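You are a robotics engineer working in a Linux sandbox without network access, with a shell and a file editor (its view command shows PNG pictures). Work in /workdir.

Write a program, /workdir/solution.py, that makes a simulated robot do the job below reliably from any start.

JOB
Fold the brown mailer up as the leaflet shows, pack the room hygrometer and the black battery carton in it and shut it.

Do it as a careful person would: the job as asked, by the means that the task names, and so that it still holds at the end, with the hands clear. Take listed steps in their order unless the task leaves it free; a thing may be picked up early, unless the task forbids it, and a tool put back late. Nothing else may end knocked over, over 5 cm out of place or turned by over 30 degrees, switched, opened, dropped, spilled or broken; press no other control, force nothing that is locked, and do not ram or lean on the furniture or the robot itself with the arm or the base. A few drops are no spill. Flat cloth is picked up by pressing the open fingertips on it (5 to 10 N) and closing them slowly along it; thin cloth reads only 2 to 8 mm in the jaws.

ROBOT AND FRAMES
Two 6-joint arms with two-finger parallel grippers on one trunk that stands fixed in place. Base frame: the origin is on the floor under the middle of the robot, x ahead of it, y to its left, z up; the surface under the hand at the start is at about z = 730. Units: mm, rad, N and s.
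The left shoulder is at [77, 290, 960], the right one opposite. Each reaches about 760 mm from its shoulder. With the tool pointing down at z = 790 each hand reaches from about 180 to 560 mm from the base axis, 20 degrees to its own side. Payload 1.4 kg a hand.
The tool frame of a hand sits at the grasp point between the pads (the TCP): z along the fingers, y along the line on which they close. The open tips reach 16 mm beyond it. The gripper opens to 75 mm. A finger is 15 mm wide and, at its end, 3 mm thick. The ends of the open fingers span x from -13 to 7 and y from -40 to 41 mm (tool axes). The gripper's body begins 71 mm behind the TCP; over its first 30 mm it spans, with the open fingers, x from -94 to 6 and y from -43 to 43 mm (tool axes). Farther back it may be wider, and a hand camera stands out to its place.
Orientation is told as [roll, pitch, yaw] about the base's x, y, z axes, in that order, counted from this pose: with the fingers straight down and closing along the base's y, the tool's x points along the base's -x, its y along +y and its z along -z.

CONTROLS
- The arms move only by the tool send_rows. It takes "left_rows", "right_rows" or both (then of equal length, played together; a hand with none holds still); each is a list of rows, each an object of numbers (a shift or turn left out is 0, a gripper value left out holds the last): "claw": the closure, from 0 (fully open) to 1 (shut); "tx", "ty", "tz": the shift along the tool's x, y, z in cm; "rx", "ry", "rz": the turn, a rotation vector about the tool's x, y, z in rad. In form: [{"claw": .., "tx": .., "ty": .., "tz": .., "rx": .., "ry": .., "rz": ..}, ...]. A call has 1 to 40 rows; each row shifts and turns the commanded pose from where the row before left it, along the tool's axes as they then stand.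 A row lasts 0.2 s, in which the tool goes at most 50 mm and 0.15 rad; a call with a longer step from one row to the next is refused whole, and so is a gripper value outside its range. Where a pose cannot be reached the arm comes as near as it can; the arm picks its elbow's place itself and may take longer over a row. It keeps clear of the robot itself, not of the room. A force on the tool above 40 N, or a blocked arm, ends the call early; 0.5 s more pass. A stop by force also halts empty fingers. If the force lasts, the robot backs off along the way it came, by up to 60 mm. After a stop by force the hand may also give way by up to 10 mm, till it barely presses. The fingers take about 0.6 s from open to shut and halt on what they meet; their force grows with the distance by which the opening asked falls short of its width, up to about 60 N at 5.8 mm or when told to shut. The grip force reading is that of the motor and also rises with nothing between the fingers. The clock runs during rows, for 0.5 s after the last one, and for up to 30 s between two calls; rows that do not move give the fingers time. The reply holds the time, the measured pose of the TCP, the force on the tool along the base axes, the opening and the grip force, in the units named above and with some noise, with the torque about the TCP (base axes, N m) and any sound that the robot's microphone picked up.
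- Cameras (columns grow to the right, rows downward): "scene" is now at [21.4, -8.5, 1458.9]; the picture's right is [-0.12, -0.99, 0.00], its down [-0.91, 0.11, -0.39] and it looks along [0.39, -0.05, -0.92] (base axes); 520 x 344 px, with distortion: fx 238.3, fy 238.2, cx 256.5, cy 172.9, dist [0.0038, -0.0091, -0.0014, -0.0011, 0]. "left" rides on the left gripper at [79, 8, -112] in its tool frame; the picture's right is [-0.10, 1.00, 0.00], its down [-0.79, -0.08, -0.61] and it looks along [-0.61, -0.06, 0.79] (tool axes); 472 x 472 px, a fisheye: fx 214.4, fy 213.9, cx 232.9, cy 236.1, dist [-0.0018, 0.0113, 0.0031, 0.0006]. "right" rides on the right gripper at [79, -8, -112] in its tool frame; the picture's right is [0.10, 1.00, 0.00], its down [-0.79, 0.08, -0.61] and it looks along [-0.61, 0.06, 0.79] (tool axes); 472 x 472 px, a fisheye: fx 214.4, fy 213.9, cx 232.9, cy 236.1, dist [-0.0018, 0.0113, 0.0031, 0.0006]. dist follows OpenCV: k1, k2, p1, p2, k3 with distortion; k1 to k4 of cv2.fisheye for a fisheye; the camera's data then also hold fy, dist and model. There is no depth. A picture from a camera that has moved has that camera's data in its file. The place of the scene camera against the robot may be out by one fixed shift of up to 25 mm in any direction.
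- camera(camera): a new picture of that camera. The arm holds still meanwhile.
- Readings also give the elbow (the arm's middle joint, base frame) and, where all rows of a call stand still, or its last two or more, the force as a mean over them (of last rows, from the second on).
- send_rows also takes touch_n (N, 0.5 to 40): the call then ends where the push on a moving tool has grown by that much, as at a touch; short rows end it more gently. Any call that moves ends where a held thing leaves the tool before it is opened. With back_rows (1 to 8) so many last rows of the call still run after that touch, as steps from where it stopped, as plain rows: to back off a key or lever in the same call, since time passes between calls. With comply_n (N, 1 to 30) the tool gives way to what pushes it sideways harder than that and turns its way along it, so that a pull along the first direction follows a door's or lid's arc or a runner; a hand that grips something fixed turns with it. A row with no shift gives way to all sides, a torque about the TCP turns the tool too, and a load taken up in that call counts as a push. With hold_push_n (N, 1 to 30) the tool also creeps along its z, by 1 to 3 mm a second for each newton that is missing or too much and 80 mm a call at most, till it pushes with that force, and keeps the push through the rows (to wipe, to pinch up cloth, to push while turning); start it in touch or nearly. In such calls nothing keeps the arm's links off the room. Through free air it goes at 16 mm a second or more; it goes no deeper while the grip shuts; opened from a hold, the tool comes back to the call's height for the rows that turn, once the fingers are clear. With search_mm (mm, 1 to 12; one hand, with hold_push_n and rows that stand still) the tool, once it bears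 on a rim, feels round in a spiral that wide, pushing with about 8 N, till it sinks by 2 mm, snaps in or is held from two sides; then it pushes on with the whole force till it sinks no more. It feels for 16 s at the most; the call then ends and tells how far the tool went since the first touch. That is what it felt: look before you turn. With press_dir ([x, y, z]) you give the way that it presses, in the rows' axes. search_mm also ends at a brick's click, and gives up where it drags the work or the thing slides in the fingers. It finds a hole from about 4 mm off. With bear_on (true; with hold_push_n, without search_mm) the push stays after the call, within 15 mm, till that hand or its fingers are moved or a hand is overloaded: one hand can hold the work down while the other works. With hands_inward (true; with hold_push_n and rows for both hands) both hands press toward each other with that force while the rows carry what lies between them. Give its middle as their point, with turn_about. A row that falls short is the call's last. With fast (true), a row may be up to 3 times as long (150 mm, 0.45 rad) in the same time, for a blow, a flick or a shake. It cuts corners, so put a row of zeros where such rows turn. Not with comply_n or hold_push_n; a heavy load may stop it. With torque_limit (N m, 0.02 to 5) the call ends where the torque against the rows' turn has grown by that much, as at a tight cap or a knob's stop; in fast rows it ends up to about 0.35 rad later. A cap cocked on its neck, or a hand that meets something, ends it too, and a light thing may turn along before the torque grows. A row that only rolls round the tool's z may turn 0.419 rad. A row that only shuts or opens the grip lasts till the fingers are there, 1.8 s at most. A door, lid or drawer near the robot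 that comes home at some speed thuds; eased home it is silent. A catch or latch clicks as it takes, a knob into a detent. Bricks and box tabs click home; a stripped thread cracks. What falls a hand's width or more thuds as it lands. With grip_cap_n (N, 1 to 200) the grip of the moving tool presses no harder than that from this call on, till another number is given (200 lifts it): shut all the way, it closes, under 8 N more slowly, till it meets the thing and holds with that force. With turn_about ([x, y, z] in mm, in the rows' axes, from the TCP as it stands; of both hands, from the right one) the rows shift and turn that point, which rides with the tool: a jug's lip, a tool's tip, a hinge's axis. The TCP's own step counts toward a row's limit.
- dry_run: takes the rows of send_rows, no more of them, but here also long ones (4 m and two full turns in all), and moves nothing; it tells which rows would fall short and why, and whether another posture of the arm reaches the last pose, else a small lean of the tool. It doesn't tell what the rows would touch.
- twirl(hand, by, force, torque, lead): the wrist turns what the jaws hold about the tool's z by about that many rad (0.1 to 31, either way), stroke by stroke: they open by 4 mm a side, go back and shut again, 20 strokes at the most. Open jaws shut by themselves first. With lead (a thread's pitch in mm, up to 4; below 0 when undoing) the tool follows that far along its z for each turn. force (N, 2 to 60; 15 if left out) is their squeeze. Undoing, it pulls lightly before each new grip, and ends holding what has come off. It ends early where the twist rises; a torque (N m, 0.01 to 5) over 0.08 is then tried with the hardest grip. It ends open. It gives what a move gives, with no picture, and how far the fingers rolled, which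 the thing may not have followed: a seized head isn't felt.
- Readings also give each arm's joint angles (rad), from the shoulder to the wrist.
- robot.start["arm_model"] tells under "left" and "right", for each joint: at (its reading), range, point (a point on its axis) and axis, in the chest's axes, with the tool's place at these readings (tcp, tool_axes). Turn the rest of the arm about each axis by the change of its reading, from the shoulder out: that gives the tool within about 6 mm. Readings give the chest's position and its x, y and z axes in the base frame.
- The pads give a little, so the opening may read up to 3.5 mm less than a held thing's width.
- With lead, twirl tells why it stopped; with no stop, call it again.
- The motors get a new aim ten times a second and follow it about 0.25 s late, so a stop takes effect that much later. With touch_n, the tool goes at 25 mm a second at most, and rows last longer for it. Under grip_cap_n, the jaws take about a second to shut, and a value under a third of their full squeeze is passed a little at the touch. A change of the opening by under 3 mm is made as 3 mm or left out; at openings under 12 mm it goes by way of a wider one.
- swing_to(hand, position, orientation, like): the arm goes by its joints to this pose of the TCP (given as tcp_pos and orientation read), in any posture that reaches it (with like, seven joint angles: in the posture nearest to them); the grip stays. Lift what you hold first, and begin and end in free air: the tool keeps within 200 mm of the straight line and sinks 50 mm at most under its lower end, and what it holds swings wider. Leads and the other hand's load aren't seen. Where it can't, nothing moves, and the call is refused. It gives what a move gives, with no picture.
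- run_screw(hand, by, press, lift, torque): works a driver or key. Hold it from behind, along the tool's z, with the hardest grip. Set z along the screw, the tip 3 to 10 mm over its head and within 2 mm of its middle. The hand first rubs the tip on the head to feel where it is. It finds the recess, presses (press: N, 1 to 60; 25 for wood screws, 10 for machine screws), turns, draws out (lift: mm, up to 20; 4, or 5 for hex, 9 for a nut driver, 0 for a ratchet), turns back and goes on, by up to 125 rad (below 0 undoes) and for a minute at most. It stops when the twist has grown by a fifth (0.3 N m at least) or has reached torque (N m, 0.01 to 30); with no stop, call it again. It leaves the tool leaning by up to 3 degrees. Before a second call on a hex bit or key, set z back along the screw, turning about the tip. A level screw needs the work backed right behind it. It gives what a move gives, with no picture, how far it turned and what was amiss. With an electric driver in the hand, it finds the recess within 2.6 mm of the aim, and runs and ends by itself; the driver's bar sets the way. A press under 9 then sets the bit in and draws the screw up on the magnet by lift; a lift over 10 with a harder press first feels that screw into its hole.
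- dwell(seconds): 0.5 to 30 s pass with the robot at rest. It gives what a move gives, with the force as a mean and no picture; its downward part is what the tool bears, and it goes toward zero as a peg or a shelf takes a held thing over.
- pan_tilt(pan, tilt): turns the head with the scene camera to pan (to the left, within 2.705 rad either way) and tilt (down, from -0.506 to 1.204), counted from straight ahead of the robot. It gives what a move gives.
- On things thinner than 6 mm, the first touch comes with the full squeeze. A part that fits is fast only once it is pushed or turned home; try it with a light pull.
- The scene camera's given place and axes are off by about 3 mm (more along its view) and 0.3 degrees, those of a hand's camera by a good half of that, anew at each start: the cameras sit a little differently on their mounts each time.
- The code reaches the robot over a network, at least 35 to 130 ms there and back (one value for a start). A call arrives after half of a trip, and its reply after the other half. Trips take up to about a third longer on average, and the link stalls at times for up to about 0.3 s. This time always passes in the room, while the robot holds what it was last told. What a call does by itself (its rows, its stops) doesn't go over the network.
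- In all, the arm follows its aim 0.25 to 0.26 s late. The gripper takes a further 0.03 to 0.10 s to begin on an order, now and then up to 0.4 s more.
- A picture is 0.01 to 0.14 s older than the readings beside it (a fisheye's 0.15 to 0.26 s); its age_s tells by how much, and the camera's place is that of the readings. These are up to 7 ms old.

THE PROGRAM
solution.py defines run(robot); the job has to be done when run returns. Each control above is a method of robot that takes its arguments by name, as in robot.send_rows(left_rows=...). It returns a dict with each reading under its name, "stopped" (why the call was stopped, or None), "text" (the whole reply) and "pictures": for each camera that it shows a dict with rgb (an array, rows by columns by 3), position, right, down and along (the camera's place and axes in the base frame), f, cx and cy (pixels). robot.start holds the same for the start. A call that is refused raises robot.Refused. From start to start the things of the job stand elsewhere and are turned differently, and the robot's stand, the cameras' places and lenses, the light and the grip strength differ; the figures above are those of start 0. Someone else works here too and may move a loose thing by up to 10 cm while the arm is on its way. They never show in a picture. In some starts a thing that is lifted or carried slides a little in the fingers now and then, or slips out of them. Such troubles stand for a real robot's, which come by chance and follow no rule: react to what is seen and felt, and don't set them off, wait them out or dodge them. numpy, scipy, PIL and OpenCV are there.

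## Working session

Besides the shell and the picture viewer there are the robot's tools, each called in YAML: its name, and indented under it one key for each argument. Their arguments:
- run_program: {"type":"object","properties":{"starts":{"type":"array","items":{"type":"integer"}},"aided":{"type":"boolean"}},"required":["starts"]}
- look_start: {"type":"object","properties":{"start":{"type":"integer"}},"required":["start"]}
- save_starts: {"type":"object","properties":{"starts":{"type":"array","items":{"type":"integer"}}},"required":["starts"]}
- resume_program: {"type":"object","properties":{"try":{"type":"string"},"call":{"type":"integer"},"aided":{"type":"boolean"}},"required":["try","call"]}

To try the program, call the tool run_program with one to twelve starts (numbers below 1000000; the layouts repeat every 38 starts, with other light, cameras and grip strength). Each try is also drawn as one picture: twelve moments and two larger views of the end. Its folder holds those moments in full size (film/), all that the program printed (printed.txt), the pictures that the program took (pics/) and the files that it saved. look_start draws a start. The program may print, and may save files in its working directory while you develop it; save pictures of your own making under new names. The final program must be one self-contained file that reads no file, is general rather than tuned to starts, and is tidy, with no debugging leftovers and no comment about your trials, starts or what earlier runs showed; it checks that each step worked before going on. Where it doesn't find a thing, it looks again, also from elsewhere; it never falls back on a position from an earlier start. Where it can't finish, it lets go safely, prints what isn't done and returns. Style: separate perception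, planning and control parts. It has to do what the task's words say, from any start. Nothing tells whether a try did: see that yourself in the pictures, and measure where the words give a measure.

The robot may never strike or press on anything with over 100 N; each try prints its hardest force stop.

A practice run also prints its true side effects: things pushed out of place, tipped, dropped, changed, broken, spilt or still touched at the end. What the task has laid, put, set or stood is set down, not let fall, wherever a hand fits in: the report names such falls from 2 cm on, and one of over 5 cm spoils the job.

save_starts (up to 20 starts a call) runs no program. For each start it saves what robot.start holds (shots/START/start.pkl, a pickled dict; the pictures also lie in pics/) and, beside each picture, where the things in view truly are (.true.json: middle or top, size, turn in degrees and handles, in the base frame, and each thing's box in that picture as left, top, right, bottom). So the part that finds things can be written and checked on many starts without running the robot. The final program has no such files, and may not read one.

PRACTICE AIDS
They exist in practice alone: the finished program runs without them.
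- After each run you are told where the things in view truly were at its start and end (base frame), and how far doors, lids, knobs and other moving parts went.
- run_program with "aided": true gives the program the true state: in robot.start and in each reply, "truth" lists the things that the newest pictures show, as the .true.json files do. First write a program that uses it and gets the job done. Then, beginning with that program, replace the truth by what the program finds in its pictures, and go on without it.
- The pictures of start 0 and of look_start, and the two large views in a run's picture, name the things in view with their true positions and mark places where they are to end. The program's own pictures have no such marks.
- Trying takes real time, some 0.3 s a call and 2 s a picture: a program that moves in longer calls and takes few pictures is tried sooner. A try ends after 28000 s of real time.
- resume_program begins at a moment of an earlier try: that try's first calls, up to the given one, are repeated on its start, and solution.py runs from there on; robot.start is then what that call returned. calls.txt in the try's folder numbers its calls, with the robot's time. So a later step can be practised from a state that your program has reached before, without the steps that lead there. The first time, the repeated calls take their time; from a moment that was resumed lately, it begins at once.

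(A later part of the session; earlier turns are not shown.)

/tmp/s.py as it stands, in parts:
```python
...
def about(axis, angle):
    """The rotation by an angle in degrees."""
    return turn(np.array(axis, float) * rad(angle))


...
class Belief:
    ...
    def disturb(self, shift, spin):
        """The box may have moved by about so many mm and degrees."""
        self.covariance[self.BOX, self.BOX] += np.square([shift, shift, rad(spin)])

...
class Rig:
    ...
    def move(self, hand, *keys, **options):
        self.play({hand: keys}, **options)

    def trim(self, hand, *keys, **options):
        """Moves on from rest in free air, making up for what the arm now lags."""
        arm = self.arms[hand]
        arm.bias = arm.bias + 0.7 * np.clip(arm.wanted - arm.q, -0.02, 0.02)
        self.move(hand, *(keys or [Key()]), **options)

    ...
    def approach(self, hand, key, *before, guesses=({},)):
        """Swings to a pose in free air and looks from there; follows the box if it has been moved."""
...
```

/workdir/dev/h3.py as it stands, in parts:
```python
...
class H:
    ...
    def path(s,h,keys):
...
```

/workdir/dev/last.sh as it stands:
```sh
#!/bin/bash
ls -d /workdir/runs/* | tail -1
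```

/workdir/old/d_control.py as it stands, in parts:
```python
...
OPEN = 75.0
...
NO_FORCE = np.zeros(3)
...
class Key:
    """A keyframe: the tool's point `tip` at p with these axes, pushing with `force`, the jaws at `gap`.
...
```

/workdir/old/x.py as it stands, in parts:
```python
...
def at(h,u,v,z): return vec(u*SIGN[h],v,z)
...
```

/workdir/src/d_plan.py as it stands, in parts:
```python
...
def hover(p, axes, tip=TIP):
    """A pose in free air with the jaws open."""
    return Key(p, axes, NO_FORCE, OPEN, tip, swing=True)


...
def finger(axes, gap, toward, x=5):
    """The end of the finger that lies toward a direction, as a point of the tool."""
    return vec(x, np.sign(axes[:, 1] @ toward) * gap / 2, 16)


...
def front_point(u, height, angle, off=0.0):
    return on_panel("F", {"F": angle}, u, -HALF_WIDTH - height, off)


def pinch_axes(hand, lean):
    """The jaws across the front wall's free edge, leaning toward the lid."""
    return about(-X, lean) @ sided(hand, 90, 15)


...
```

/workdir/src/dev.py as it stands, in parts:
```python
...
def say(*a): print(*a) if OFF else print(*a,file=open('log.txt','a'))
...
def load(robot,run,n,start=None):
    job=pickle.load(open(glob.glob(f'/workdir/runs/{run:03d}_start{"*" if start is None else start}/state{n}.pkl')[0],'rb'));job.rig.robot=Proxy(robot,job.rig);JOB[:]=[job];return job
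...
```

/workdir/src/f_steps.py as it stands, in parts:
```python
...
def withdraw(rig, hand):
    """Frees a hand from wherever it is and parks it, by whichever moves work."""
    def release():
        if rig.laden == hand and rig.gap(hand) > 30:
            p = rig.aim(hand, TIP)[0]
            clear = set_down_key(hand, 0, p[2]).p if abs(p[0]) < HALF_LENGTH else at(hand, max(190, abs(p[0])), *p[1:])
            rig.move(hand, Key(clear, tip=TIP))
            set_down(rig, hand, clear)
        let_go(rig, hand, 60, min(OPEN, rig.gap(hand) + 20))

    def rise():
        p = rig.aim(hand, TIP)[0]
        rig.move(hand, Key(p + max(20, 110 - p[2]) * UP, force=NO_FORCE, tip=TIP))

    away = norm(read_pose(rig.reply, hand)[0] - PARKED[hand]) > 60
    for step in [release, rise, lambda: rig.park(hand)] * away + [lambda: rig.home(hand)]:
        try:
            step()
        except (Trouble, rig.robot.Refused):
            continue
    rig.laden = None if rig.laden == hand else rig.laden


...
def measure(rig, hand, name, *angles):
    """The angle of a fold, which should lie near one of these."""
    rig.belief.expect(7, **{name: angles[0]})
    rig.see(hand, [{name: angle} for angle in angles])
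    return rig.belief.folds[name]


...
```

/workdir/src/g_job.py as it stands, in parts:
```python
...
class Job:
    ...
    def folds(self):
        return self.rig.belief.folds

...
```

run_program:
  starts: [24,5,16,9,2,27]
  aided: true

```text
start 24: the program ran to its end; ended at 170 s after 100 calls; force stops 0; side effects: none; picture: runs/080_start24/film.png
truly, at the start (base frame, mm): brown mailer middle [359.0, 28.0, 731.0], turned -87.0 degrees; room hygrometer middle [452.0, 359.0, 740.0], turned 58.0 degrees; brown mailer inside top [363.0, 28.0, 733.0], turned -87.0 degrees; black battery carton middle [382.0, -278.0, 738.0], turned 76.0 degrees; brown mailer left wall top middle [348.0, 202.0, 731.0], turned to 0.0 degrees (shut 90.0, open 0.0); brown mailer left outer wall middle [351.0, 167.0, 731.0], turned to 0.0 degrees (shut 90.0, open 0.0); brown mailer left inner wall middle [346.0, 236.0, 731.0], turned to 0.0 degrees (shut 90.0, open 0.0); brown mailer left front ear middle [254.0, 156.0, 731.0], turned to -0.0 degrees (shut 90.0, open 0.0); brown mailer left back ear middle [447.0, 168.0, 731.0], turned to 0.0 degrees (shut 90.0, open 0.0); brown mailer right front ear middle [270.0, -113.0, 731.0], turned to -0.0 degrees (shut 90.0, open 0.0); brown mailer right wall top middle [369.0, -147.0, 731.0], turned to 0.0 degrees (shut 90.0, open 0.0); brown mailer right outer wall middle [367.0, -112.0, 731.0], turned to 0.0 degrees (shut 90.0, open 0.0); brown mailer right inner wall middle [371.0, -181.0, 731.0], turned to 0.0 degrees (shut 90.0, open 0.0); brown mailer right back ear middle [463.0, -101.0, 731.0], turned to 0.0 degrees (shut 90.0, open 0.0); brown mailer front wall middle [261.0, 22.0, 731.0], turned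 to 0.0 degrees (shut 90.0, open 0.0); brown mailer back wall middle [457.0, 34.0, 731.0], turned to -0.0 degrees (shut 90.0, open 0.0)
truly, at the end (base frame, mm): brown mailer middle [479.0, 9.0, 732.0], turned -96.0 degrees; room hygrometer middle [452.0, 359.0, 740.0], turned 58.0 degrees; brown mailer inside top [483.0, 8.0, 733.0], turned -96.0 degrees; black battery carton middle [382.0, -278.0, 738.0], turned 76.0 degrees; brown mailer left front ear middle [417.0, 150.0, 760.0], turned to -0.3 degrees (shut 90.0, open 0.0); brown mailer front wall middle [404.0, 16.0, 761.0], turned to 73.5 degrees (shut 90.0, open 0.0); brown mailer left outer wall middle [493.0, 148.0, 732.0], turned to -0.0 degrees (shut 90.0, open 0.0); brown mailer left wall top middle [496.0, 183.0, 732.0], turned to 0.0 degrees (shut 90.0, open 0.0); brown mailer left inner wall middle [500.0, 217.0, 732.0], turned to 0.0 degrees (shut 90.0, open 0.0); brown mailer left back ear middle [589.0, 133.0, 732.0], turned to 0.3 degrees (shut 90.0, open 0.0); brown mailer right front ear middle [391.0, -118.0, 760.0], turned to -0.0 degrees (shut 90.0, open 0.0); brown mailer back wall middle [577.0, -1.0, 732.0], turned to -0.0 degrees (shut 90.0, open 0.0); brown mailer right outer wall middle [465.0, -131.0, 732.0], turned to -0.0 degrees (shut 90.0, open 0.0); brown mailer right wall top middle [462.0, -165.0, 732.0], turned to 0.1 degrees (shut 90.0, open 0.0); brown mailer right back ear middle [562.0, -135.0, 732.0], turned to 0.0 degrees (shut 90.0, open 0.0); brown mailer left lid wing middle [686.0, 109.0, 732.0], turned to 0.1 degrees (shut 90.0, open 0.0)
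truly, parts that move: brown mailer left wall top turns from 90 (shut) to 0 (open) degrees: 0 at the start, 0 to 0 on the way, 0 at the end; brown mailer left outer wall turns from 90 (shut) to 0 (open) degrees: 0 at the start, 0 to 0.3 on the way, -0 at the end; brown mailer left inner wall turns from 90 (shut) to 0 (open) degrees: 0 at the start, 0 to 0 on the way, 0 at the end; brown mailer left front ear turns from 90 (shut) to 0 (open) degrees: -0 at the start, -0.4 to -0 on the way, -0.3 at the end; brown mailer left back ear turns from 90 (shut) to 0 (open) degrees: 0 at the start, 0 to 0.3 on the way, 0.3 at the end; brown mailer right front ear turns from 90 (shut) to 0 (open) degrees: -0 at the start, -0 to -0 on the way, -0 at the end; brown mailer right wall top turns from 90 (shut) to 0 (open) degrees: 0 at the start, 0 to 0.1 on the way, 0.1 at the end; brown mailer right outer wall turns from 90 (shut) to 0 (open) degrees: 0 at the start, 0 to 0 on the way, -0 at the end

start 5: the program ran to its end; ended at 246 s after 140 calls; force stops 0; side effects: none; picture: runs/080_start5/film.png
truly, at the start (base frame, mm): brown mailer middle [383.0, 107.0, 731.0], turned -93.0 degrees; room hygrometer middle [391.0, 439.0, 740.0], turned -163.0 degrees; brown mailer inside top [387.0, 107.0, 733.0], turned -93.0 degrees; black battery carton middle [382.0, -193.0, 738.0], turned -78.0 degrees; brown mailer right front ear middle [279.0, -23.0, 731.0], turned to -0.0 degrees (shut 90.0, open 0.0); brown mailer right wall top middle [374.0, -68.0, 731.0], turned to 0.0 degrees (shut 90.0, open 0.0); brown mailer right outer wall middle [375.0, -33.0, 731.0], turned to 0.0 degrees (shut 90.0, open 0.0); brown mailer right inner wall middle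 [372.0, -102.0, 731.0], turned to 0.0 degrees (shut 90.0, open 0.0); brown mailer front wall middle [285.0, 112.0, 731.0], turned to 0.0 degrees (shut 90.0, open 0.0); brown mailer right back ear middle [472.0, -33.0, 731.0], turned to 0.0 degrees (shut 90.0, open 0.0); brown mailer back wall middle [481.0, 102.0, 731.0], turned to -0.0 degrees (shut 90.0, open 0.0); brown mailer left inner wall middle [394.0, 316.0, 731.0], turned to 0.0 degrees (shut 90.0, open 0.0); brown mailer left front ear middle [294.0, 247.0, 731.0], turned to -0.0 degrees (shut 90.0, open 0.0); brown mailer left wall top middle [392.0, 281.0, 731.0], turned to 0.0 degrees (shut 90.0, open 0.0); shield roof middle [495.0, 598.0, 738.0], turned -90.0 degrees; brown mailer right lid wing middle [572.0, -24.0, 731.0], turned to 0.0 degrees (shut 90.0, open 0.0)
truly, at the end (base frame, mm): brown mailer middle [474.0, 88.0, 732.0], turned -101.0 degrees; room hygrometer middle [391.0, 439.0, 740.0], turned -163.0 degrees; brown mailer inside top [478.0, 87.0, 733.0], turned -101.0 degrees; black battery carton middle [382.0, -193.0, 738.0], turned -78.0 degrees; brown mailer left front ear middle [426.0, 235.0, 760.0], turned to -0.3 degrees (shut 90.0, open 0.0); brown mailer front wall middle [400.0, 102.0, 761.0], turned to 73.1 degrees (shut 90.0, open 0.0); brown mailer left outer wall middle [501.0, 225.0, 732.0], turned to 0.0 degrees (shut 90.0, open 0.0); brown mailer left wall top middle [508.0, 259.0, 732.0], turned to 0.2 degrees (shut 90.0, open 0.0); brown mailer left inner wall middle [514.0, 293.0, 732.0], turned to -0.0 degrees (shut 90.0, open 0.0); brown mailer left back ear middle [595.0, 201.0, 732.0], turned to 0.3 degrees (shut 90.0, open 0.0); brown mailer right front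 ear middle [374.0, -30.0, 760.0], turned to 0.0 degrees (shut 90.0, open 0.0); brown mailer back wall middle [571.0, 69.0, 732.0], turned to -0.0 degrees (shut 90.0, open 0.0); brown mailer right outer wall middle [447.0, -50.0, 732.0], turned to -0.0 degrees (shut 90.0, open 0.0); brown mailer right wall top middle [441.0, -84.0, 732.0], turned to 0.1 degrees (shut 90.0, open 0.0); brown mailer right back ear middle [543.0, -63.0, 732.0], turned to 0.0 degrees (shut 90.0, open 0.0); brown mailer left lid wing middle [690.0, 168.0, 732.0], turned to 0.3 degrees (shut 90.0, open 0.0)
truly, parts that move: brown mailer right front ear turns from 90 (shut) to 0 (open) degrees: -0 at the start, -0 to -0 on the way, 0 at the end; brown mailer right wall top turns from 90 (shut) to 0 (open) degrees: 0 at the start, 0 to 0.2 on the way, 0.1 at the end; brown mailer right outer wall turns from 90 (shut) to 0 (open) degrees: 0 at the start, 0 to 0 on the way, -0 at the end; brown mailer right inner wall turns from 90 (shut) to 0 (open) degrees: 0 at the start, 0 to 0 on the way, -0 at the end; brown mailer front wall turns from 90 (shut) to 0 (open) degrees: 0 at the start, 0 to 132.9 on the way, 73.1 at the end; brown mailer right back ear turns from 90 (shut) to 0 (open) degrees: 0 at the start, 0 to 0 on the way, 0 at the end; brown mailer back wall turns from 90 (shut) to 0 (open) degrees: -0 at the start, -0 to 0.2 on the way, -0 at the end; brown mailer left inner wall turns from 90 (shut) to 0 (open) degrees: 0 at the start, 0 to 0 on the way, -0 at the end

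start 16: the program ran to its end; ended at 201 s after 115 calls; force stops 0; side effects: none; picture: runs/080_start16/film.png
truly, at the start (base frame, mm): brown mailer middle [425.0, 52.0, 731.0], turned 161.0 degrees; room hygrometer middle [396.0, 329.0, 740.0], turned -5.0 degrees; brown mailer inside top [423.0, 49.0, 733.0], turned 161.0 degrees; black battery carton middle [415.0, -328.0, 738.0], turned 134.0 degrees; brown mailer right outer wall middle [292.0, 97.0, 731.0], turned to 0.0 degrees (shut 90.0, open 0.0); brown mailer right wall top middle [259.0, 108.0, 731.0], turned to 0.0 degrees (shut 90.0, open 0.0); brown mailer right front ear middle [328.0, 187.0, 731.0], turned to -0.0 degrees (shut 90.0, open 0.0); brown mailer right inner wall middle [226.0, 119.0, 731.0], turned to 0.0 degrees (shut 90.0, open 0.0); brown mailer right lid wing middle [248.0, -95.0, 731.0], turned to 0.0 degrees (shut 90.0, open 0.0); brown mailer right back ear middle [266.0, 4.0, 731.0], turned to 0.0 degrees (shut 90.0, open 0.0); brown mailer front wall middle [456.0, 145.0, 731.0], turned to 0.0 degrees (shut 90.0, open 0.0); brown mailer lid middle [362.0, -132.0, 731.0], turned to 0.0 degrees (shut 90.0, open 0.0); brown mailer back wall middle [393.0, -41.0, 731.0], turned to -0.0 degrees (shut 90.0, open 0.0); brown mailer tuck flap middle [333.0, -220.0, 731.0], turned to -0.0 degrees (shut 90.0, open 0.0); brown mailer left lid wing middle [476.0, -172.0, 731.0], turned to 0.0 degrees (shut 90.0, open 0.0); brown mailer left outer wall middle [557.0, 7.0, 731.0], turned to 0.0 degrees (shut 90.0, open 0.0)
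truly, at the end (base frame, mm): brown mailer middle [469.0, 21.0, 732.0], turned -91.0 degrees; room hygrometer middle [396.0, 329.0, 740.0], turned -5.0 degrees; brown mailer inside top [473.0, 21.0, 733.0], turned -91.0 degrees; black battery carton middle [415.0, -328.0, 738.0], turned 134.0 degrees; brown mailer right front ear middle [392.0, -112.0, 761.0], turned to -1.1 degrees (shut 90.0, open 0.0); brown mailer front wall middle [395.0, 23.0, 762.0], turned to 75.2 degrees (shut 90.0, open 0.0); brown mailer right outer wall middle [467.0, -118.0, 732.0], turned to -0.0 degrees (shut 90.0, open 0.0); brown mailer right wall top middle [466.0, -153.0, 732.0], turned to 0.1 degrees (shut 90.0, open 0.0); brown mailer right inner wall middle [465.0, -188.0, 732.0], turned to 0.0 degrees (shut 90.0, open 0.0); brown mailer right back ear middle [564.0, -115.0, 732.0], turned to 0.4 degrees (shut 90.0, open 0.0); brown mailer back wall middle [568.0, 20.0, 732.0], turned to -0.0 degrees (shut 90.0, open 0.0); brown mailer left front ear middle [397.0, 158.0, 761.0], turned to -0.9 degrees (shut 90.0, open 0.0); brown mailer left outer wall middle [472.0, 161.0, 732.0], turned to -0.0 degrees (shut 90.0, open 0.0); brown mailer left wall top middle [473.0, 196.0, 732.0], turned to 0.0 degrees (shut 90.0, open 0.0); brown mailer right lid wing middle [663.0, -103.0, 732.0], turned to 0.4 degrees (shut 90.0, open 0.0); brown mailer left back ear middle [569.0, 154.0, 732.0], turned to 0.1 degrees (shut 90.0, open 0.0)
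truly, parts that move: brown mailer right outer wall turns from 90 (shut) to 0 (open) degrees: 0 at the start, 0 to 0.4 on the way, -0 at the end; brown mailer right wall top turns from 90 (shut) to 0 (open) degrees: 0 at the start, 0 to 0.1 on the way, 0.1 at the end; brown mailer right front ear turns from 90 (shut) to 0 (open) degrees: -0 at the start, -1.1 to -0 on the way, -1.1 at the end; brown mailer right inner wall turns from 90 (shut) to 0 (open) degrees: 0 at the start, 0 to 0 on the way, 0 at the end; brown mailer right lid wing turns from 90 (shut) to 0 (open) degrees: 0 at the start, 0 to 0.4 on the way, 0.4 at the end; brown mailer right back ear turns from 90 (shut) to 0 (open) degrees: 0 at the start, 0 to 0.4 on the way, 0.4 at the end; brown mailer front wall turns from 90 (shut) to 0 (open) degrees: 0 at the start, 0 to 132.3 on the way, 75.2 at the end; brown mailer lid turns from 90 (shut) to 0 (open) degrees: 0 at the start, 0 to 0.1 on the way, 0.1 at the end

start 9: the program ran to its end; ended at 178 s after 91 calls; force stops 0; side effects: none; picture: runs/080_start9/film.png
truly, at the start (base frame, mm): brown mailer middle [417.0, 10.0, 731.0], turned -63.0 degrees; room hygrometer middle [437.0, 317.0, 740.0], turned 103.0 degrees; brown mailer inside top [421.0, 12.0, 733.0], turned -63.0 degrees; black battery carton middle [505.0, -390.0, 738.0], turned 166.0 degrees; spacer middle [534.0, 550.0, 743.0], turned -90.0 degrees; shield roof middle [545.0, 448.0, 738.0], turned -90.0 degrees; spacer middle [578.0, 550.0, 743.0], turned -90.0 degrees; shield base middle [565.0, 660.0, 787.0], turned -90.0 degrees; right peg strip middle [600.0, 550.0, 736.0], turned -90.0 degrees; spacer middle [622.0, 550.0, 743.0], turned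 -90.0 degrees; thumb nut middle [618.0, 480.0, 737.0], turned -90.0 degrees; thumb nut middle [618.0, 420.0, 737.0], turned -90.0 degrees; blue plug middle [524.0, -500.0, 736.0], turned 0.0 degrees; brown mailer left inner wall middle [321.0, 196.0, 731.0], turned to 0.0 degrees (shut 90.0, open 0.0); bronze filter cap middle [670.0, 598.0, 740.0], turned -90.0 degrees; solar cell middle [678.0, 450.0, 735.0], turned -90.0 degrees
truly, at the end (base frame, mm): brown mailer middle [491.0, -9.0, 732.0], turned -98.0 degrees; room hygrometer middle [437.0, 317.0, 740.0], turned 103.0 degrees; brown mailer inside top [495.0, -9.0, 733.0], turned -98.0 degrees; black battery carton middle [505.0, -390.0, 738.0], turned 166.0 degrees; brown mailer left front ear middle [435.0, 136.0, 760.0], turned to -0.1 degrees (shut 90.0, open 0.0); brown mailer front wall middle [416.0, 2.0, 761.0], turned to 73.2 degrees (shut 90.0, open 0.0); brown mailer left outer wall middle [511.0, 130.0, 732.0], turned to 0.0 degrees (shut 90.0, open 0.0); brown mailer left wall top middle [516.0, 164.0, 732.0], turned to 0.0 degrees (shut 90.0, open 0.0); brown mailer left inner wall middle [521.0, 198.0, 732.0], turned to -0.0 degrees (shut 90.0, open 0.0); brown mailer left back ear middle [606.0, 111.0, 732.0], turned to 0.3 degrees (shut 90.0, open 0.0); brown mailer right front ear middle [397.0, -131.0, 760.0], turned to -0.1 degrees (shut 90.0, open 0.0); brown mailer back wall middle [588.0, -23.0, 732.0], turned to -0.0 degrees (shut 90.0, open 0.0); brown mailer right outer wall middle [471.0, -147.0, 732.0], turned to -0.0 degrees (shut 90.0, open 0.0); brown mailer right wall top middle [466.0, -182.0, 732.0], turned to 0.0 degrees (shut 90.0, open 0.0); brown mailer right back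 ear middle [567.0, -156.0, 732.0], turned to 0.0 degrees (shut 90.0, open 0.0); brown mailer left lid wing middle [702.0, 83.0, 732.0], turned to 0.3 degrees (shut 90.0, open 0.0)
truly, parts that move: brown mailer left inner wall turns from 90 (shut) to 0 (open) degrees: 0 at the start, 0 to 0 on the way, -0 at the end; brown mailer left wall top turns from 90 (shut) to 0 (open) degrees: 0 at the start, 0 to 0 on the way, 0 at the end; brown mailer right front ear turns from 90 (shut) to 0 (open) degrees: -0 at the start, -0.1 to -0 on the way, -0.1 at the end; brown mailer left outer wall turns from 90 (shut) to 0 (open) degrees: 0 at the start, 0 to 0.3 on the way, 0 at the end; brown mailer right outer wall turns from 90 (shut) to 0 (open) degrees: 0 at the start, 0 to 0.1 on the way, -0 at the end; brown mailer front wall turns from 90 (shut) to 0 (open) degrees: 0 at the start, 0 to 132 on the way, 73.2 at the end; brown mailer left back ear turns from 90 (shut) to 0 (open) degrees: 0 at the start, 0 to 0.3 on the way, 0.3 at the end; brown mailer left front ear turns from 90 (shut) to 0 (open) degrees: -0 at the start, -0.1 to -0 on the way, -0.1 at the end

start 2: the program ran to its end; ended at 158 s after 80 calls; force stops 0; side effects: none; picture: runs/080_start2/film.png
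truly, at the start (base frame, mm): brown mailer middle [386.0, -88.0, 731.0], turned -110.0 degrees; room hygrometer middle [356.0, 325.0, 740.0], turned 175.0 degrees; brown mailer inside top [390.0, -89.0, 733.0], turned -110.0 degrees; black battery carton middle [393.0, -377.0, 738.0], turned -125.0 degrees; brown mailer right outer wall middle [337.0, -219.0, 731.0], turned to 0.0 degrees (shut 90.0, open 0.0); brown mailer right wall top middle [325.0, -252.0, 731.0], turned to 0.0 degrees (shut 90.0, open 0.0); brown mailer right inner wall middle [314.0, -284.0, 731.0], turned to 0.0 degrees (shut 90.0, open 0.0); brown mailer left front ear middle [342.0, 72.0, 731.0], turned to -0.0 degrees (shut 90.0, open 0.0); brown mailer right front ear middle [249.0, -181.0, 731.0], turned to -0.0 degrees (shut 90.0, open 0.0); brown mailer right back ear middle [430.0, -248.0, 731.0], turned to 0.0 degrees (shut 90.0, open 0.0); brown mailer front wall middle [294.0, -54.0, 731.0], turned to 0.0 degrees (shut 90.0, open 0.0); brown mailer left outer wall middle [434.0, 43.0, 731.0], turned to 0.0 degrees (shut 90.0, open 0.0); brown mailer back wall middle [478.0, -122.0, 731.0], turned to -0.0 degrees (shut 90.0, open 0.0); brown mailer left wall top middle [447.0, 76.0, 731.0], turned to 0.0 degrees (shut 90.0, open 0.0); brown mailer left inner wall middle [458.0, 108.0, 731.0], turned to 0.0 degrees (shut 90.0, open 0.0); brown mailer right lid wing middle [528.0, -269.0, 731.0], turned to 0.0 degrees (shut 90.0, open 0.0)
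truly, at the end (base frame, mm): brown mailer middle [441.0, -85.0, 732.0], turned -86.0 degrees; room hygrometer middle [356.0, 325.0, 740.0], turned 175.0 degrees; brown mailer inside top [445.0, -85.0, 733.0], turned -86.0 degrees; black battery carton middle [397.0, -378.0, 738.0], turned -130.0 degrees; brown mailer right front ear middle [376.0, -225.0, 761.0], turned to -0.5 degrees (shut 90.0, open 0.0); brown mailer front wall middle [367.0, -90.0, 762.0], turned to 75.3 degrees (shut 90.0, open 0.0); brown mailer right outer wall middle [450.0, -225.0, 732.0], turned to 0.0 degrees (shut 90.0, open 0.0); brown mailer right wall top middle [453.0, -259.0, 732.0], turned to -0.0 degrees (shut 90.0, open 0.0); brown mailer right inner wall middle [455.0, -294.0, 732.0], turned to 0.0 degrees (shut 90.0, open 0.0); brown mailer right back ear middle [546.0, -213.0, 732.0], turned to 0.5 degrees (shut 90.0, open 0.0); brown mailer left front ear middle [358.0, 45.0, 761.0], turned to -0.5 degrees (shut 90.0, open 0.0); brown mailer back wall middle [539.0, -78.0, 732.0], turned to -0.0 degrees (shut 90.0, open 0.0); brown mailer left outer wall middle [432.0, 55.0, 732.0], turned to -0.0 degrees (shut 90.0, open 0.0); brown mailer left wall top middle [429.0, 89.0, 732.0], turned to 0.0 degrees (shut 90.0, open 0.0); spacer middle [434.0, 550.0, 743.0], turned -90.0 degrees; shield roof middle [445.0, 448.0, 738.0], turned -90.0 degrees
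truly, parts that move: brown mailer right outer wall turns from 90 (shut) to 0 (open) degrees: 0 at the start, 0 to 0.3 on the way, 0 at the end; brown mailer right wall top turns from 90 (shut) to 0 (open) degrees: 0 at the start, 0 to 0 on the way, -0 at the end; brown mailer right inner wall turns from 90 (shut) to 0 (open) degrees: 0 at the start, 0 to 0 on the way, 0 at the end; brown mailer left front ear turns from 90 (shut) to 0 (open) degrees: -0 at the start, -0.5 to -0 on the way, -0.5 at the end; brown mailer right front ear turns from 90 (shut) to 0 (open) degrees: -0 at the start, -0.5 to -0 on the way, -0.5 at the end; brown mailer right back ear turns from 90 (shut) to 0 (open) degrees: 0 at the start, 0 to 0.6 on the way, 0.5 at the end; brown mailer front wall turns from 90 (shut) to 0 (open) degrees: 0 at the start, 0 to 134.4 on the way, 75.3 at the end; brown mailer left outer wall turns from 90 (shut) to 0 (open) degrees: 0 at the start, 0 to 0.4 on the way, -0 at the end

start 27: the program ran to its end; ended at 148 s after 76 calls; force stops 0; side effects: none; picture: runs/080_start27/film.png
truly, at the start (base frame, mm): brown mailer middle [376.0, 4.0, 731.0], turned -113.0 degrees; room hygrometer middle [303.0, 449.0, 740.0], turned -52.0 degrees; brown mailer inside top [380.0, 3.0, 733.0], turned -113.0 degrees; black battery carton middle [409.0, -296.0, 738.0], turned 21.0 degrees; brown mailer right outer wall middle [321.0, -124.0, 731.0], turned to 0.0 degrees (shut 90.0, open 0.0); brown mailer right wall top middle [307.0, -156.0, 731.0], turned to 0.0 degrees (shut 90.0, open 0.0); brown mailer right front ear middle [234.0, -81.0, 731.0], turned to -0.0 degrees (shut 90.0, open 0.0); brown mailer right inner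 wall middle [293.0, -188.0, 731.0], turned to 0.0 degrees (shut 90.0, open 0.0); brown mailer right back ear middle [412.0, -158.0, 731.0], turned to 0.0 degrees (shut 90.0, open 0.0); brown mailer front wall middle [286.0, 43.0, 731.0], turned to 0.0 degrees (shut 90.0, open 0.0); brown mailer back wall middle [466.0, -34.0, 731.0], turned to -0.0 degrees (shut 90.0, open 0.0); brown mailer left front ear middle [340.0, 166.0, 731.0], turned to -0.0 degrees (shut 90.0, open 0.0); brown mailer right lid wing middle [509.0, -184.0, 731.0], turned to 0.0 degrees (shut 90.0, open 0.0); brown mailer left outer wall middle [431.0, 133.0, 731.0], turned to 0.0 degrees (shut 90.0, open 0.0); brown mailer lid middle [555.0, -72.0, 731.0], turned to 0.0 degrees (shut 90.0, open 0.0); brown mailer left wall top middle [445.0, 165.0, 731.0], turned to 0.0 degrees (shut 90.0, open 0.0)
truly, at the end (base frame, mm): brown mailer middle [432.0, 1.0, 732.0], turned -85.0 degrees; room hygrometer middle [303.0, 449.0, 740.0], turned -52.0 degrees; brown mailer inside top [436.0, 1.0, 733.0], turned -85.0 degrees; black battery carton middle [409.0, -296.0, 738.0], turned 21.0 degrees; brown mailer right front ear middle [370.0, -140.0, 761.0], turned to -1.2 degrees (shut 90.0, open 0.0); brown mailer front wall middle [359.0, -5.0, 762.0], turned to 77.4 degrees (shut 90.0, open 0.0); brown mailer right outer wall middle [443.0, -139.0, 732.0], turned to 0.0 degrees (shut 90.0, open 0.0); brown mailer right wall top middle [446.0, -173.0, 732.0], turned to 0.0 degrees (shut 90.0, open 0.0); brown mailer right inner wall middle [449.0, -207.0, 732.0], turned to -0.0 degrees (shut 90.0, open 0.0); brown mailer right back ear middle [539.0, -125.0, 732.0], turned to 0.4 degrees (shut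 90.0, open 0.0); brown mailer back wall middle [529.0, 9.0, 732.0], turned to -0.0 degrees (shut 90.0, open 0.0); brown mailer left front ear middle [347.0, 129.0, 761.0], turned to -1.2 degrees (shut 90.0, open 0.0); brown mailer left outer wall middle [420.0, 140.0, 732.0], turned to 0.0 degrees (shut 90.0, open 0.0); brown mailer left wall top middle [417.0, 175.0, 732.0], turned to 0.0 degrees (shut 90.0, open 0.0); brown mailer left back ear middle [517.0, 143.0, 732.0], turned to 0.2 degrees (shut 90.0, open 0.0); brown mailer right lid wing middle [637.0, -103.0, 732.0], turned to 0.4 degrees (shut 90.0, open 0.0)
truly, parts that move: brown mailer right outer wall turns from 90 (shut) to 0 (open) degrees: 0 at the start, 0 to 0.3 on the way, 0 at the end; brown mailer right wall top turns from 90 (shut) to 0 (open) degrees: 0 at the start, 0 to 0.1 on the way, 0 at the end; brown mailer right front ear turns from 90 (shut) to 0 (open) degrees: -0 at the start, -2.1 to -0 on the way, -1.2 at the end; brown mailer right inner wall turns from 90 (shut) to 0 (open) degrees: 0 at the start, 0 to 0 on the way, -0 at the end; brown mailer right back ear turns from 90 (shut) to 0 (open) degrees: 0 at the start, 0 to 0.4 on the way, 0.4 at the end; brown mailer front wall turns from 90 (shut) to 0 (open) degrees: 0 at the start, 0 to 136.4 on the way, 77.4 at the end; brown mailer back wall turns from 90 (shut) to 0 (open) degrees: -0 at the start, -0 to 0.1 on the way, -0 at the end; brown mailer left front ear turns from 90 (shut) to 0 (open) degrees: -0 at the start, -2 to -0 on the way, -1.2 at the end
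```

```bash
cd /workdir; grep -A22 'flatten_front' runs/080_start24/log.txt | head -48 | cut -c1-170; grep '!!' runs/080_*/log.txt | cut -c1-170 | head -12
```

```text
== mark 71   flatten_front 381,17,-84 t109
72 hold_front:188 l -74,-81,92 e-2,-3,-2 F-2,-4,0 g74 box0,4,2,y0   
73 LOOK l q0.54 c1 n116 tip -74,-84,92 box1,2,2,y0 
74 hold_front:189 l -72,-80,39 e0,-2,0 F1,-1,1 g60 box1,2,2,y0   
75 hold_front:190 l -66,-60,43 e6,6,4 F0,-3,1 g3/10 box6,11,2,y-1 F=87  
76 grip:16 l -67,-60,43 e5,6,4 F0,-3,1 g3/24 box6,11,2,y-1   
77 grip:17 l -67,-60,43 e5,6,4 F0,-2,2 g2/58 box6,11,2,y-1   
78 hold_front:192 l -69,-59,41 e3,7,2 F-1,1,11 g2/58 box5,11,2,y-1   
79 flatten_fro:208 l -68,-31,33 e4,9,5 F1,0,11 g2/58 box5,12,2,y-1 F=133  
80 flatten_fro:210 l -83,-70,8 e-11,-41,0 r-9,2,-1 F-3,-7,27 g47 box2,22,1,y-2 F=74  
81 flatten_fro:212 l -71,-64,101 e1,2,1 F-1,0,-2 g75 box7,45,2,y-4   
82 LOOK l q0.45 c8 n115 s8,4,7 tip -66,-106,101 box3,8,2,y1  F~76(74)
== mark 82   flatten_front 420,18,-89 t132
83 hold_front:188 l -73,-75,93 e-1,-1,-2 F-1,-3,0 g75 box3,8,2,y1   
84 LOOK l q0.45 c2 n104 tip -73,-77,93 box3,6,2,y1 
85 hold_front:189 l -73,-76,38 e-1,-3,-1 F0,0,1 g60 box3,6,2,y1   
86 hold_front:190 l -69,-66,40 e3,1,1 F-1,-3,1 g2/58 box6,3,2,y-1 F=90  
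87 hold_front:192 l -72,-66,39 e0,1,0 F1,-2,11 g2/58 box6,3,2,y-1   
88 flatten_fro:208 l -70,-42,34 e2,1,2 F0,-3,9 g2/58 box6,4,2,y-0 F=126  
89 flatten_fro:210 l -82,-75,9 e-10,-45,1 r-10,2,-1 F-2,-7,28 g47 box4,29,2,y-4 F=73  
90 flatten_fro:212 l -72,-65,101 e0,1,1 F-1,-1,-2 g74 box6,38,2,y-5   
91 LOOK l q0.43 c5 n110 s-5,3,3 tip -68,-104,102 box1,5,2,y0  F~62(74)
== mark 91   flatten_front 455,13,-94 t151
92 hold_front:188 l -73,-82,91 e-1,-1,-3 F-1,-4,0 g74 box1,5,2,y0   
93 LOOK l q0.33 c1 n110 tip -73,-84,93 box0,4,2,y0  F~62(74)
94 hold_front:189 l -71,-82,39 e1,-1,0 F0,1,2 g60 box0,4,2,y0   
95 hold_front:190 l -69,-67,40 e3,-1,1 F0,-4,1 g2/58 box2,2,2,y0 F=90  
96 hold_front:192 l -71,-67,39 e1,-1,0 F1,0,12 g2/57 box2,2,2,y0   
97 flatten_fro:208 l -70,-51,38 e2,0,2 F0,-4,9 g2/58 box2,2,2,y0 F=114  
98 flatten_fro:210 l -81,-87,13 e-9,-58,5 r-12,2,0 F-2,-6,29 g47 box-1,7,1,y-1 F=74  
99 flatten_fro:212 l -73,-66,102 e-1,1,2 F-1,0,0 g75 box2,23,2,y-2   
100 LOOK l q0.45 c1 n114 s10,13,11 tip -72,-86,101 box0,5,2,y-0  F~73(74)
!! Trouble in setting the front wall upright: the front wall does not stay upright ['set_front:67']
EXC TypeError("can't multiply sequence by non-int of type 'numpy.bool'") ['run:5', 'run:195', 'attempt:187', 'withdraw:43']
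runs/080_start16/log.txt:!! Trouble in setting the front wall upright: the front wall does not stay upright ['set_front:67']
runs/080_start2/log.txt:!! Trouble in setting the front wall upright: the front wall does not stay upright ['set_front:67']
runs/080_start24/log.txt:!! Trouble in setting the front wall upright: the front wall does not stay upright ['set_front:67']
runs/080_start27/log.txt:!! Trouble in setting the front wall upright: the front wall does not stay upright ['set_front:67']
runs/080_start5/log.txt:!! Trouble in setting the front wall upright: the front wall does not stay upright ['set_front:67']
runs/080_start9/log.txt:!! Trouble in setting the front wall upright: the front wall does not stay upright ['set_front:67']
```

```bash
cd /workdir; grep -B1 'mark.* set_front' runs/080_*/log.txt | cut -c1-150; grep -c 'mark.*pinch_front' runs/080_*/log.txt; grep -h 'mark.*flatten_front' -m1 runs/080_*/log.txt; grep -m1 -B60 'mark.* set_front' runs/080_start5/log.txt | grep -v 'place\|pinch_front:1[56]' | cut -c1-140 | tail -32
```

```text
runs/080_start16/log.txt-78 LOOK r q0.65 c1 n128 s85,80,39,40 tip 64,-67,87 box1,2,1,y0  F~67(68)
runs/080_start16/log.txt:== mark 78 set_front 407,14,-112 t125
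--
runs/080_start2/log.txt-43 LOOK r q0.64 c1 n132 s82,76,36,38 tip 66,-65,87 box-3,-4,2,y-0  F~69(70)
runs/080_start2/log.txt:== mark 43 set_front 392,-96,-109 t83
--
runs/080_start24/log.txt-61 LOOK l q0.47 c1 n102 s19,-12,-16,-18 tip -64,-64,90 box3,1,2,y-0  F~68(69)
runs/080_start24/log.txt:== mark 61 set_front 387,20,-77 t94
--
runs/080_start27/log.txt-39 LOOK r q0.64 c1 n136 s85,81,30,35 tip 63,-62,90 box-1,0,1,y-0  F~67(68)
runs/080_start27/log.txt:== mark 39 set_front 377,-28,-110 t72
--
runs/080_start5/log.txt-113 LOOK l q0.67 c1 n137 s96,90,44,50 tip -71,-65,89 box-4,0,2,y1  F~69(70)
runs/080_start5/log.txt:== mark 113 set_front 382,96,-93 t186
--
runs/080_start9/log.txt-52 LOOK l q0.68 c1 n134 s99,94,48,53 tip -70,-71,89 box1,1,2,y-0  F~67(67)
runs/080_start9/log.txt:== mark 52 set_front 428,4,-71 t96
runs/080_start16/log.txt:2
runs/080_start2/log.txt:3
runs/080_start24/log.txt:2
runs/080_start27/log.txt:2
runs/080_start5/log.txt:3
runs/080_start9/log.txt:3
== mark 88   flatten_front 412,18,-91 t141
== mark 53   flatten_front 383,-82,-91 t100
== mark 71   flatten_front 381,17,-84 t109
== mark 49   flatten_front 382,1,-91 t88
== mark 113   flatten_front 382,96,-93 t186
== mark 64   flatten_front 398,-3,-89 t116
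72 pinch_front:176 l -70,-40,3 e0,17,4 r3,0,-1 F1,3,9 g56/12 box2,30,2,y-2   
73 pinch_front:177 l -69,-20,10 e1,11,-22 r4,-1,-2 F-1,-5,1 g0/46 box2,31,2,y-2 F=31  
74 pinch_front:178 l -70,-64,90 e0,3,3 F0,-1,-1 g75 box2,31,2,y-2   
75 LOOK l q0.59 c6 n135 s51,60,63,-74 tip -72,-96,90 box-3,1,2,y-0  F~29(31)
76 drag:105 l -112,-29,73 e-1,0,-2 F-1,-2,1 g75 r 111,-31,71 e-2,-6,-1 F-1,0,1 g75 box-3,1,2,y-0   
77 LOOK l q0.62 c4 n133 tip -111,-29,70 box-2,1,2,y-0 
78 LOOK r q0.57 c6 n135 tip 109,-29,68 box-4,2,2,y0 
79 drag:112 l -114,-39,-3 e-3,-10,-6 F1,1,4 g0/42 r 117,-34,-5 e4,-9,-8 F-2,1,6 g0/41 box-4,2,1,y0   
80 drag:115 l -118,-76,-3 e0,0,0 F0,5,6 g0/42 r 111,-65,-5 e-1,-1,1 F-2,5,6 g0/40 box-8,-19,2,y1   
81 drag:122 l -119,-77,71 e-1,0,1 F0,0,-1 g75 r 115,-64,69 e4,1,-1 F1,0,-2 g75 box-8,-19,2,y1   
82 LOOK l q0.62 c3 n129 tip -116,-54,71 box-5,3,2,y1 
83 LOOK r q0.58 c5 n130 tip 119,-44,68 box-5,3,2,y1 
84 drag:105 l -111,-17,76 e1,1,0 F-1,-2,0 g75 r 114,-16,73 e2,-2,-3 F3,-4,0 g75 box-5,3,2,y1   
85 LOOK l q0.61 c3 n136 tip -109,-17,73 box-4,2,2,y1 
86 LOOK r q0.56 c4 n141 tip 114,-17,70 box-5,3,2,y1 
87 drag:112 l -113,-26,-2 e-1,-8,-5 F1,1,5 g0/42 r 119,-24,-6 e7,-9,-9 F0,0,5 g0/46 box-5,3,1,y1   
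88 drag:115 l -113,-40,-2 e2,1,0 F1,4,6 g0/43 r 115,-35,-5 e-2,-2,1 F-1,5,5 g0/46 box-6,-6,1,y1   
89 drag:122 l -114,-38,70 e0,2,0 F0,1,-2 g75 r 119,-33,70 e4,2,0 F1,-1,-2 g75 box-6,-6,2,y1   
90 LOOK l q0.62 c3 n133 tip -114,-29,69 box-5,2,2,y0 
91 LOOK r q0.57 c3 n138 tip 122,-25,70 box-5,2,2,y0 
92 raise_front:55 r 581,-103,242 e0,-3,-1 F0,0,-2 g75 box-5,2,2,y0   
== mark 92   pinch_front 383,98,-91 t153
94 LOOK l q0.59 c3 n110 tip -70,-139,29 box-5,2,2,y0 
110 pinch_front:176 l -71,-40,1 e-1,16,3 r3,0,-1 F0,3,8 g54 box0,30,1,y-1 F=66  
111 pinch_front:177 l -71,-46,20 e-1,-4,-3 F1,-5,7 g2/39 box1,3,2,y-1 F=133  
112 pinch_front:178 l -71,-66,88 e-1,1,1 F1,0,-2 g75 box-2,-1,2,y-1 F=70  
113 LOOK l q0.67 c1 n137 s96,90,44,50 tip -71,-65,89 box-4,0,2,y1  F~69(70)
== mark 113 set_front 382,96,-93 t186
```

```bash
cd /workdir; sed -i 's/\[release, rise, lambda: rig.park(hand)\] \* away/[release, rise, lambda: rig.park(hand)] * int(away)/' src/f_steps.py
cat > /tmp/x1.py <<'EOF'
def press_front(rig, hand, angle):
    edge, slope, last = front_point(0, WALL, rig.belief.folds["F"]), rad(180 - angle), 42
    pin = at(hand, 70, min(-20, edge[1] + 68 - 0.27 * (edge[2] - 22)), CARD)
    narrowest = (pin[1] + HALF_WIDTH) * np.sin(slope) / np.sin(slope + rad(last)) - 3
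    def key(lean, gap, force=NO_FORCE, back=0):
        axes = pinch_axes(hand, lean)
        return Key(pin - back * (about(-X, lean) @ -UP), axes, force, gap, finger(axes, gap + 6, Y, 6), rows=3)
    above = key(15, OPEN, back=55)
    rig.approach(hand, hover(above.p, above.axes, above.tip))
    rig.trim(hand, key(15, OPEN, back=8), key(15, OPEN), key(15, OPEN, -16 * UP))
    rig.move(hand, key(30, 68, -18 * UP), key(last, 56, 2 * Y - 20 * UP))
    rig.move(hand, key(last, 40, 4 * Y - 20 * UP), key(last, 28, 5 * Y - 20 * UP))
    rig.move(hand, key(last, narrowest, 4 * Y - 20 * UP), rest=3)
    rig.move(hand, key(last, 40, 2 * Y - 16 * UP), key(25, 70, -12 * UP), key(10, OPEN, -8 * UP), key(10, OPEN), key(5, OPEN, back=40))
    rig.belief.disturb(5, 2)
    return measure(rig, hand, "F", 86, 78, 94, 70)
EOF
cat > solution.py <<EOF
import sys; sys.path.insert(0,'/workdir/src')
from dev import *
$(cat /tmp/x1.py)
@guard
def run(robot):
    job=load(robot,80,39,27); rig=job.rig
    for a in (145,152,158,164):
        say('angle',a); press_front(rig,job.first_hand,a)
EOF
```

```text
(no output)
```

resume_program:
  try: "080_start27"
  call: 39
  aided: true

```text
start 27: the program ran to its end; ended at 132 s after 32 calls; force stops 0; side effects: none; picture: runs/081_start27/film.png
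truly, at the start (base frame, mm): brown mailer middle [376.0, 4.0, 731.0], turned -113.0 degrees; room hygrometer middle [303.0, 449.0, 740.0], turned -52.0 degrees; brown mailer inside top [380.0, 3.0, 733.0], turned -113.0 degrees; black battery carton middle [409.0, -296.0, 738.0], turned 21.0 degrees; brown mailer right outer wall middle [321.0, -124.0, 731.0], turned to 0.0 degrees (shut 90.0, open 0.0); brown mailer right wall top middle [307.0, -156.0, 731.0], turned to 0.0 degrees (shut 90.0, open 0.0); brown mailer right front ear middle [234.0, -81.0, 731.0], turned to -0.0 degrees (shut 90.0, open 0.0); brown mailer right inner wall middle [293.0, -188.0, 731.0], turned to 0.0 degrees (shut 90.0, open 0.0); brown mailer right back ear middle [412.0, -158.0, 731.0], turned to 0.0 degrees (shut 90.0, open 0.0); brown mailer front wall middle [286.0, 43.0, 731.0], turned to 0.0 degrees (shut 90.0, open 0.0); brown mailer back wall middle [466.0, -34.0, 731.0], turned to -0.0 degrees (shut 90.0, open 0.0); brown mailer left front ear middle [340.0, 166.0, 731.0], turned to -0.0 degrees (shut 90.0, open 0.0); brown mailer right lid wing middle [509.0, -184.0, 731.0], turned to 0.0 degrees (shut 90.0, open 0.0); brown mailer left outer wall middle [431.0, 133.0, 731.0], turned to 0.0 degrees (shut 90.0, open 0.0); brown mailer lid middle [555.0, -72.0, 731.0], turned to 0.0 degrees (shut 90.0, open 0.0); brown mailer left wall top middle [445.0, 165.0, 731.0], turned to 0.0 degrees (shut 90.0, open 0.0)
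truly, at the end (base frame, mm): brown mailer middle [381.0, -28.0, 732.0], turned -110.0 degrees; room hygrometer middle [303.0, 449.0, 740.0], turned -52.0 degrees; brown mailer inside top [384.0, -30.0, 733.0], turned -110.0 degrees; black battery carton middle [409.0, -296.0, 738.0], turned 21.0 degrees; brown mailer right front ear middle [268.0, -131.0, 761.0], turned to -0.6 degrees (shut 90.0, open 0.0); brown mailer front wall middle [313.0, -4.0, 762.0], turned to 80.5 degrees (shut 90.0, open 0.0); brown mailer right outer wall middle [334.0, -160.0, 732.0], turned to 0.0 degrees (shut 90.0, open 0.0); brown mailer right wall top middle [322.0, -193.0, 732.0], turned to 0.1 degrees (shut 90.0, open 0.0); brown mailer right inner wall middle [311.0, -225.0, 732.0], turned to -0.0 degrees (shut 90.0, open 0.0); brown mailer right back ear middle [427.0, -188.0, 732.0], turned to 0.1 degrees (shut 90.0, open 0.0); brown mailer back wall middle [473.0, -61.0, 732.0], turned to -0.0 degrees (shut 90.0, open 0.0); brown mailer left front ear middle [358.0, 123.0, 761.0], turned to -0.6 degrees (shut 90.0, open 0.0); brown mailer left outer wall middle [427.0, 104.0, 732.0], turned to 0.0 degrees (shut 90.0, open 0.0); brown mailer left wall top middle [439.0, 137.0, 732.0], turned to 0.0 degrees (shut 90.0, open 0.0); brown mailer left back ear middle [517.0, 67.0, 732.0], turned to 0.0 degrees (shut 90.0, open 0.0); brown mailer right lid wing middle [525.0, -207.0, 732.0], turned to 0.1 degrees (shut 90.0, open 0.0)
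truly, parts that move: brown mailer right outer wall turns from 90 (shut) to 0 (open) degrees: 0 at the start, 0 to 0.1 on the way, 0 at the end; brown mailer right wall top turns from 90 (shut) to 0 (open) degrees: 0 at the start, 0 to 0.1 on the way, 0.1 at the end; brown mailer right front ear turns from 90 (shut) to 0 (open) degrees: -0 at the start, -5.5 to -0 on the way, -0.6 at the end; brown mailer right inner wall turns from 90 (shut) to 0 (open) degrees: 0 at the start, 0 to 0 on the way, -0 at the end; brown mailer right back ear turns from 90 (shut) to 0 (open) degrees: 0 at the start, 0 to 0.1 on the way, 0.1 at the end; brown mailer front wall turns from 90 (shut) to 0 (open) degrees: 0 at the start, 0 to 138.7 on the way, 80.5 at the end; brown mailer back wall turns from 90 (shut) to 0 (open) degrees: -0 at the start, -0 to -0 on the way, -0 at the end; brown mailer left front ear turns from 90 (shut) to 0 (open) degrees: -0 at the start, -5.5 to -0 on the way, -0.6 at the end
```

```bash
cd /workdir; cat $(sh dev/last.sh)/log.txt | cut -c1-150
```

```text
angle 145
40 press_front:11 r 72,-18,54 e2,2,-1 F3,-2,0 g75 box-1,0,1,y-0   
41 LOOK r q0.63 c5 n114 tip 73,-14,55 box0,3,1,y-1 
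42 press_front:12 r 73,-32,1 e3,1,-2 F0,2,20 g75 box0,3,1,y-1   
43 press_front:13 r 74,-31,0 e4,2,-3 F1,-1,18 g55 box0,3,1,y-1 F=99  
44 press_front:14 r 74,-33,0 e4,0,-3 F-1,-5,18 g28 box0,3,1,y-1 F=123  
45 press_front:15 r 75,-38,0 e5,-4,-3 F1,-6,17 g17 box0,3,1,y-1 F=132  
46 press_front:16 r 69,-30,41 e-1,0,-1 F-2,2,-2 g74 box0,3,2,y-1 F=74  
47 LOOK r q0.63 c1 n92 s53,54,24,55 tip 68,-32,41 box-1,3,2,y-1  F~73(74)
angle 152
48 press_front:11 r 71,-11,54 e1,3,-1 F3,-3,0 g74 box-1,3,2,y-1   
49 LOOK r q0.64 c6 n116 tip 69,-8,57 box-2,5,2,y-1 
50 press_front:12 r 73,-28,2 e3,0,-1 F0,0,20 g73 box-2,5,1,y-1   
51 press_front:13 r 75,-26,1 e5,2,-2 F0,-2,19 g55 box-2,5,1,y-1 F=102  
52 press_front:14 r 75,-27,1 e5,1,-2 F0,-6,19 g28 box-2,5,1,y-1 F=126  
53 press_front:15 r 75,-33,1 e5,-5,-2 F1,-4,16 g15/4 box-2,5,1,y-1 F=136 lfe=-4 rfe=-4  
54 press_front:16 r 71,-25,42 e1,0,-1 F-2,3,-1 g74 box-2,5,2,y-1 F=77 lfe=-1 rfe=-1  
55 LOOK r q0.61 c1 n94 s50,53,18,49 tip 73,-28,40 box-1,3,2,y-1  F~76(77)
angle 158
56 press_front:11 r 72,-7,55 e2,3,-1 F2,-3,1 g74 box-1,3,2,y-1   
57 LOOK r q0.64 c6 n115 tip 70,-3,57 box-2,5,2,y-1 
58 press_front:12 r 73,-24,2 e3,1,-1 F1,0,21 g73 box-2,5,1,y-1   
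59 press_front:13 r 75,-22,1 e5,3,-2 F0,-2,19 g55 box-2,5,1,y-1 F=104  
60 press_front:14 r 75,-24,1 e5,2,-2 F-1,-3,19 g28 box-3,6,1,y-1 F=128  
61 press_front:15 r 76,-33,1 e6,-8,-2 F0,-6,17 g15/4 box-3,6,1,y-1 F=137 lfe=-5 rfe=-5  
62 press_front:16 r 73,-25,41 e3,-3,-1 F-1,1,-1 g74 box-3,6,2,y-1 F=79 lfe=-1 rfe=-1  
63 LOOK r q0.60 c1 n87 s45,45,43,45 tip 75,-30,40 box-1,3,2,y-1  F~78(79)
angle 164
64 press_front:11 r 73,-6,56 e3,3,0 F3,-2,0 g74 box-1,3,2,y-1   
65 LOOK r q0.65 c5 n116 tip 71,-2,57 box-2,5,2,y-1 
66 press_front:12 r 73,-23,2 e3,0,0 F0,0,20 g74 box-2,5,1,y-1   
67 press_front:13 r 74,-20,1 e4,3,-2 F1,-1,20 g56 box-2,5,1,y-1 F=105  
68 press_front:14 r 74,-21,0 e4,2,-2 F-1,-6,20 g27 box-2,5,1,y-1 F=130  
69 press_front:15 r 76,-34,3 e6,-11,0 r-3,-1,1 F0,-6,16 g12/7 box-2,5,1,y-1 F=139 lfe=-6 rfe=-6  
70 press_front:16 r 70,-20,42 e0,0,0 F-3,3,-1 g75 box-3,7,2,y-1 F=80 lfe=-1 rfe=-1  
71 LOOK r q0.60 c1 n92 s48,49,48,48 tip 71,-25,41 box-2,4,2,y-1  F~79(80)
END 71 ro=0 rt=0 rfe=-1 ri=-0 rbe=0 F=80 B=-0 lfe=-1 rw=0 lo=0 L=0 lt=0 li=0 lbe=0
```

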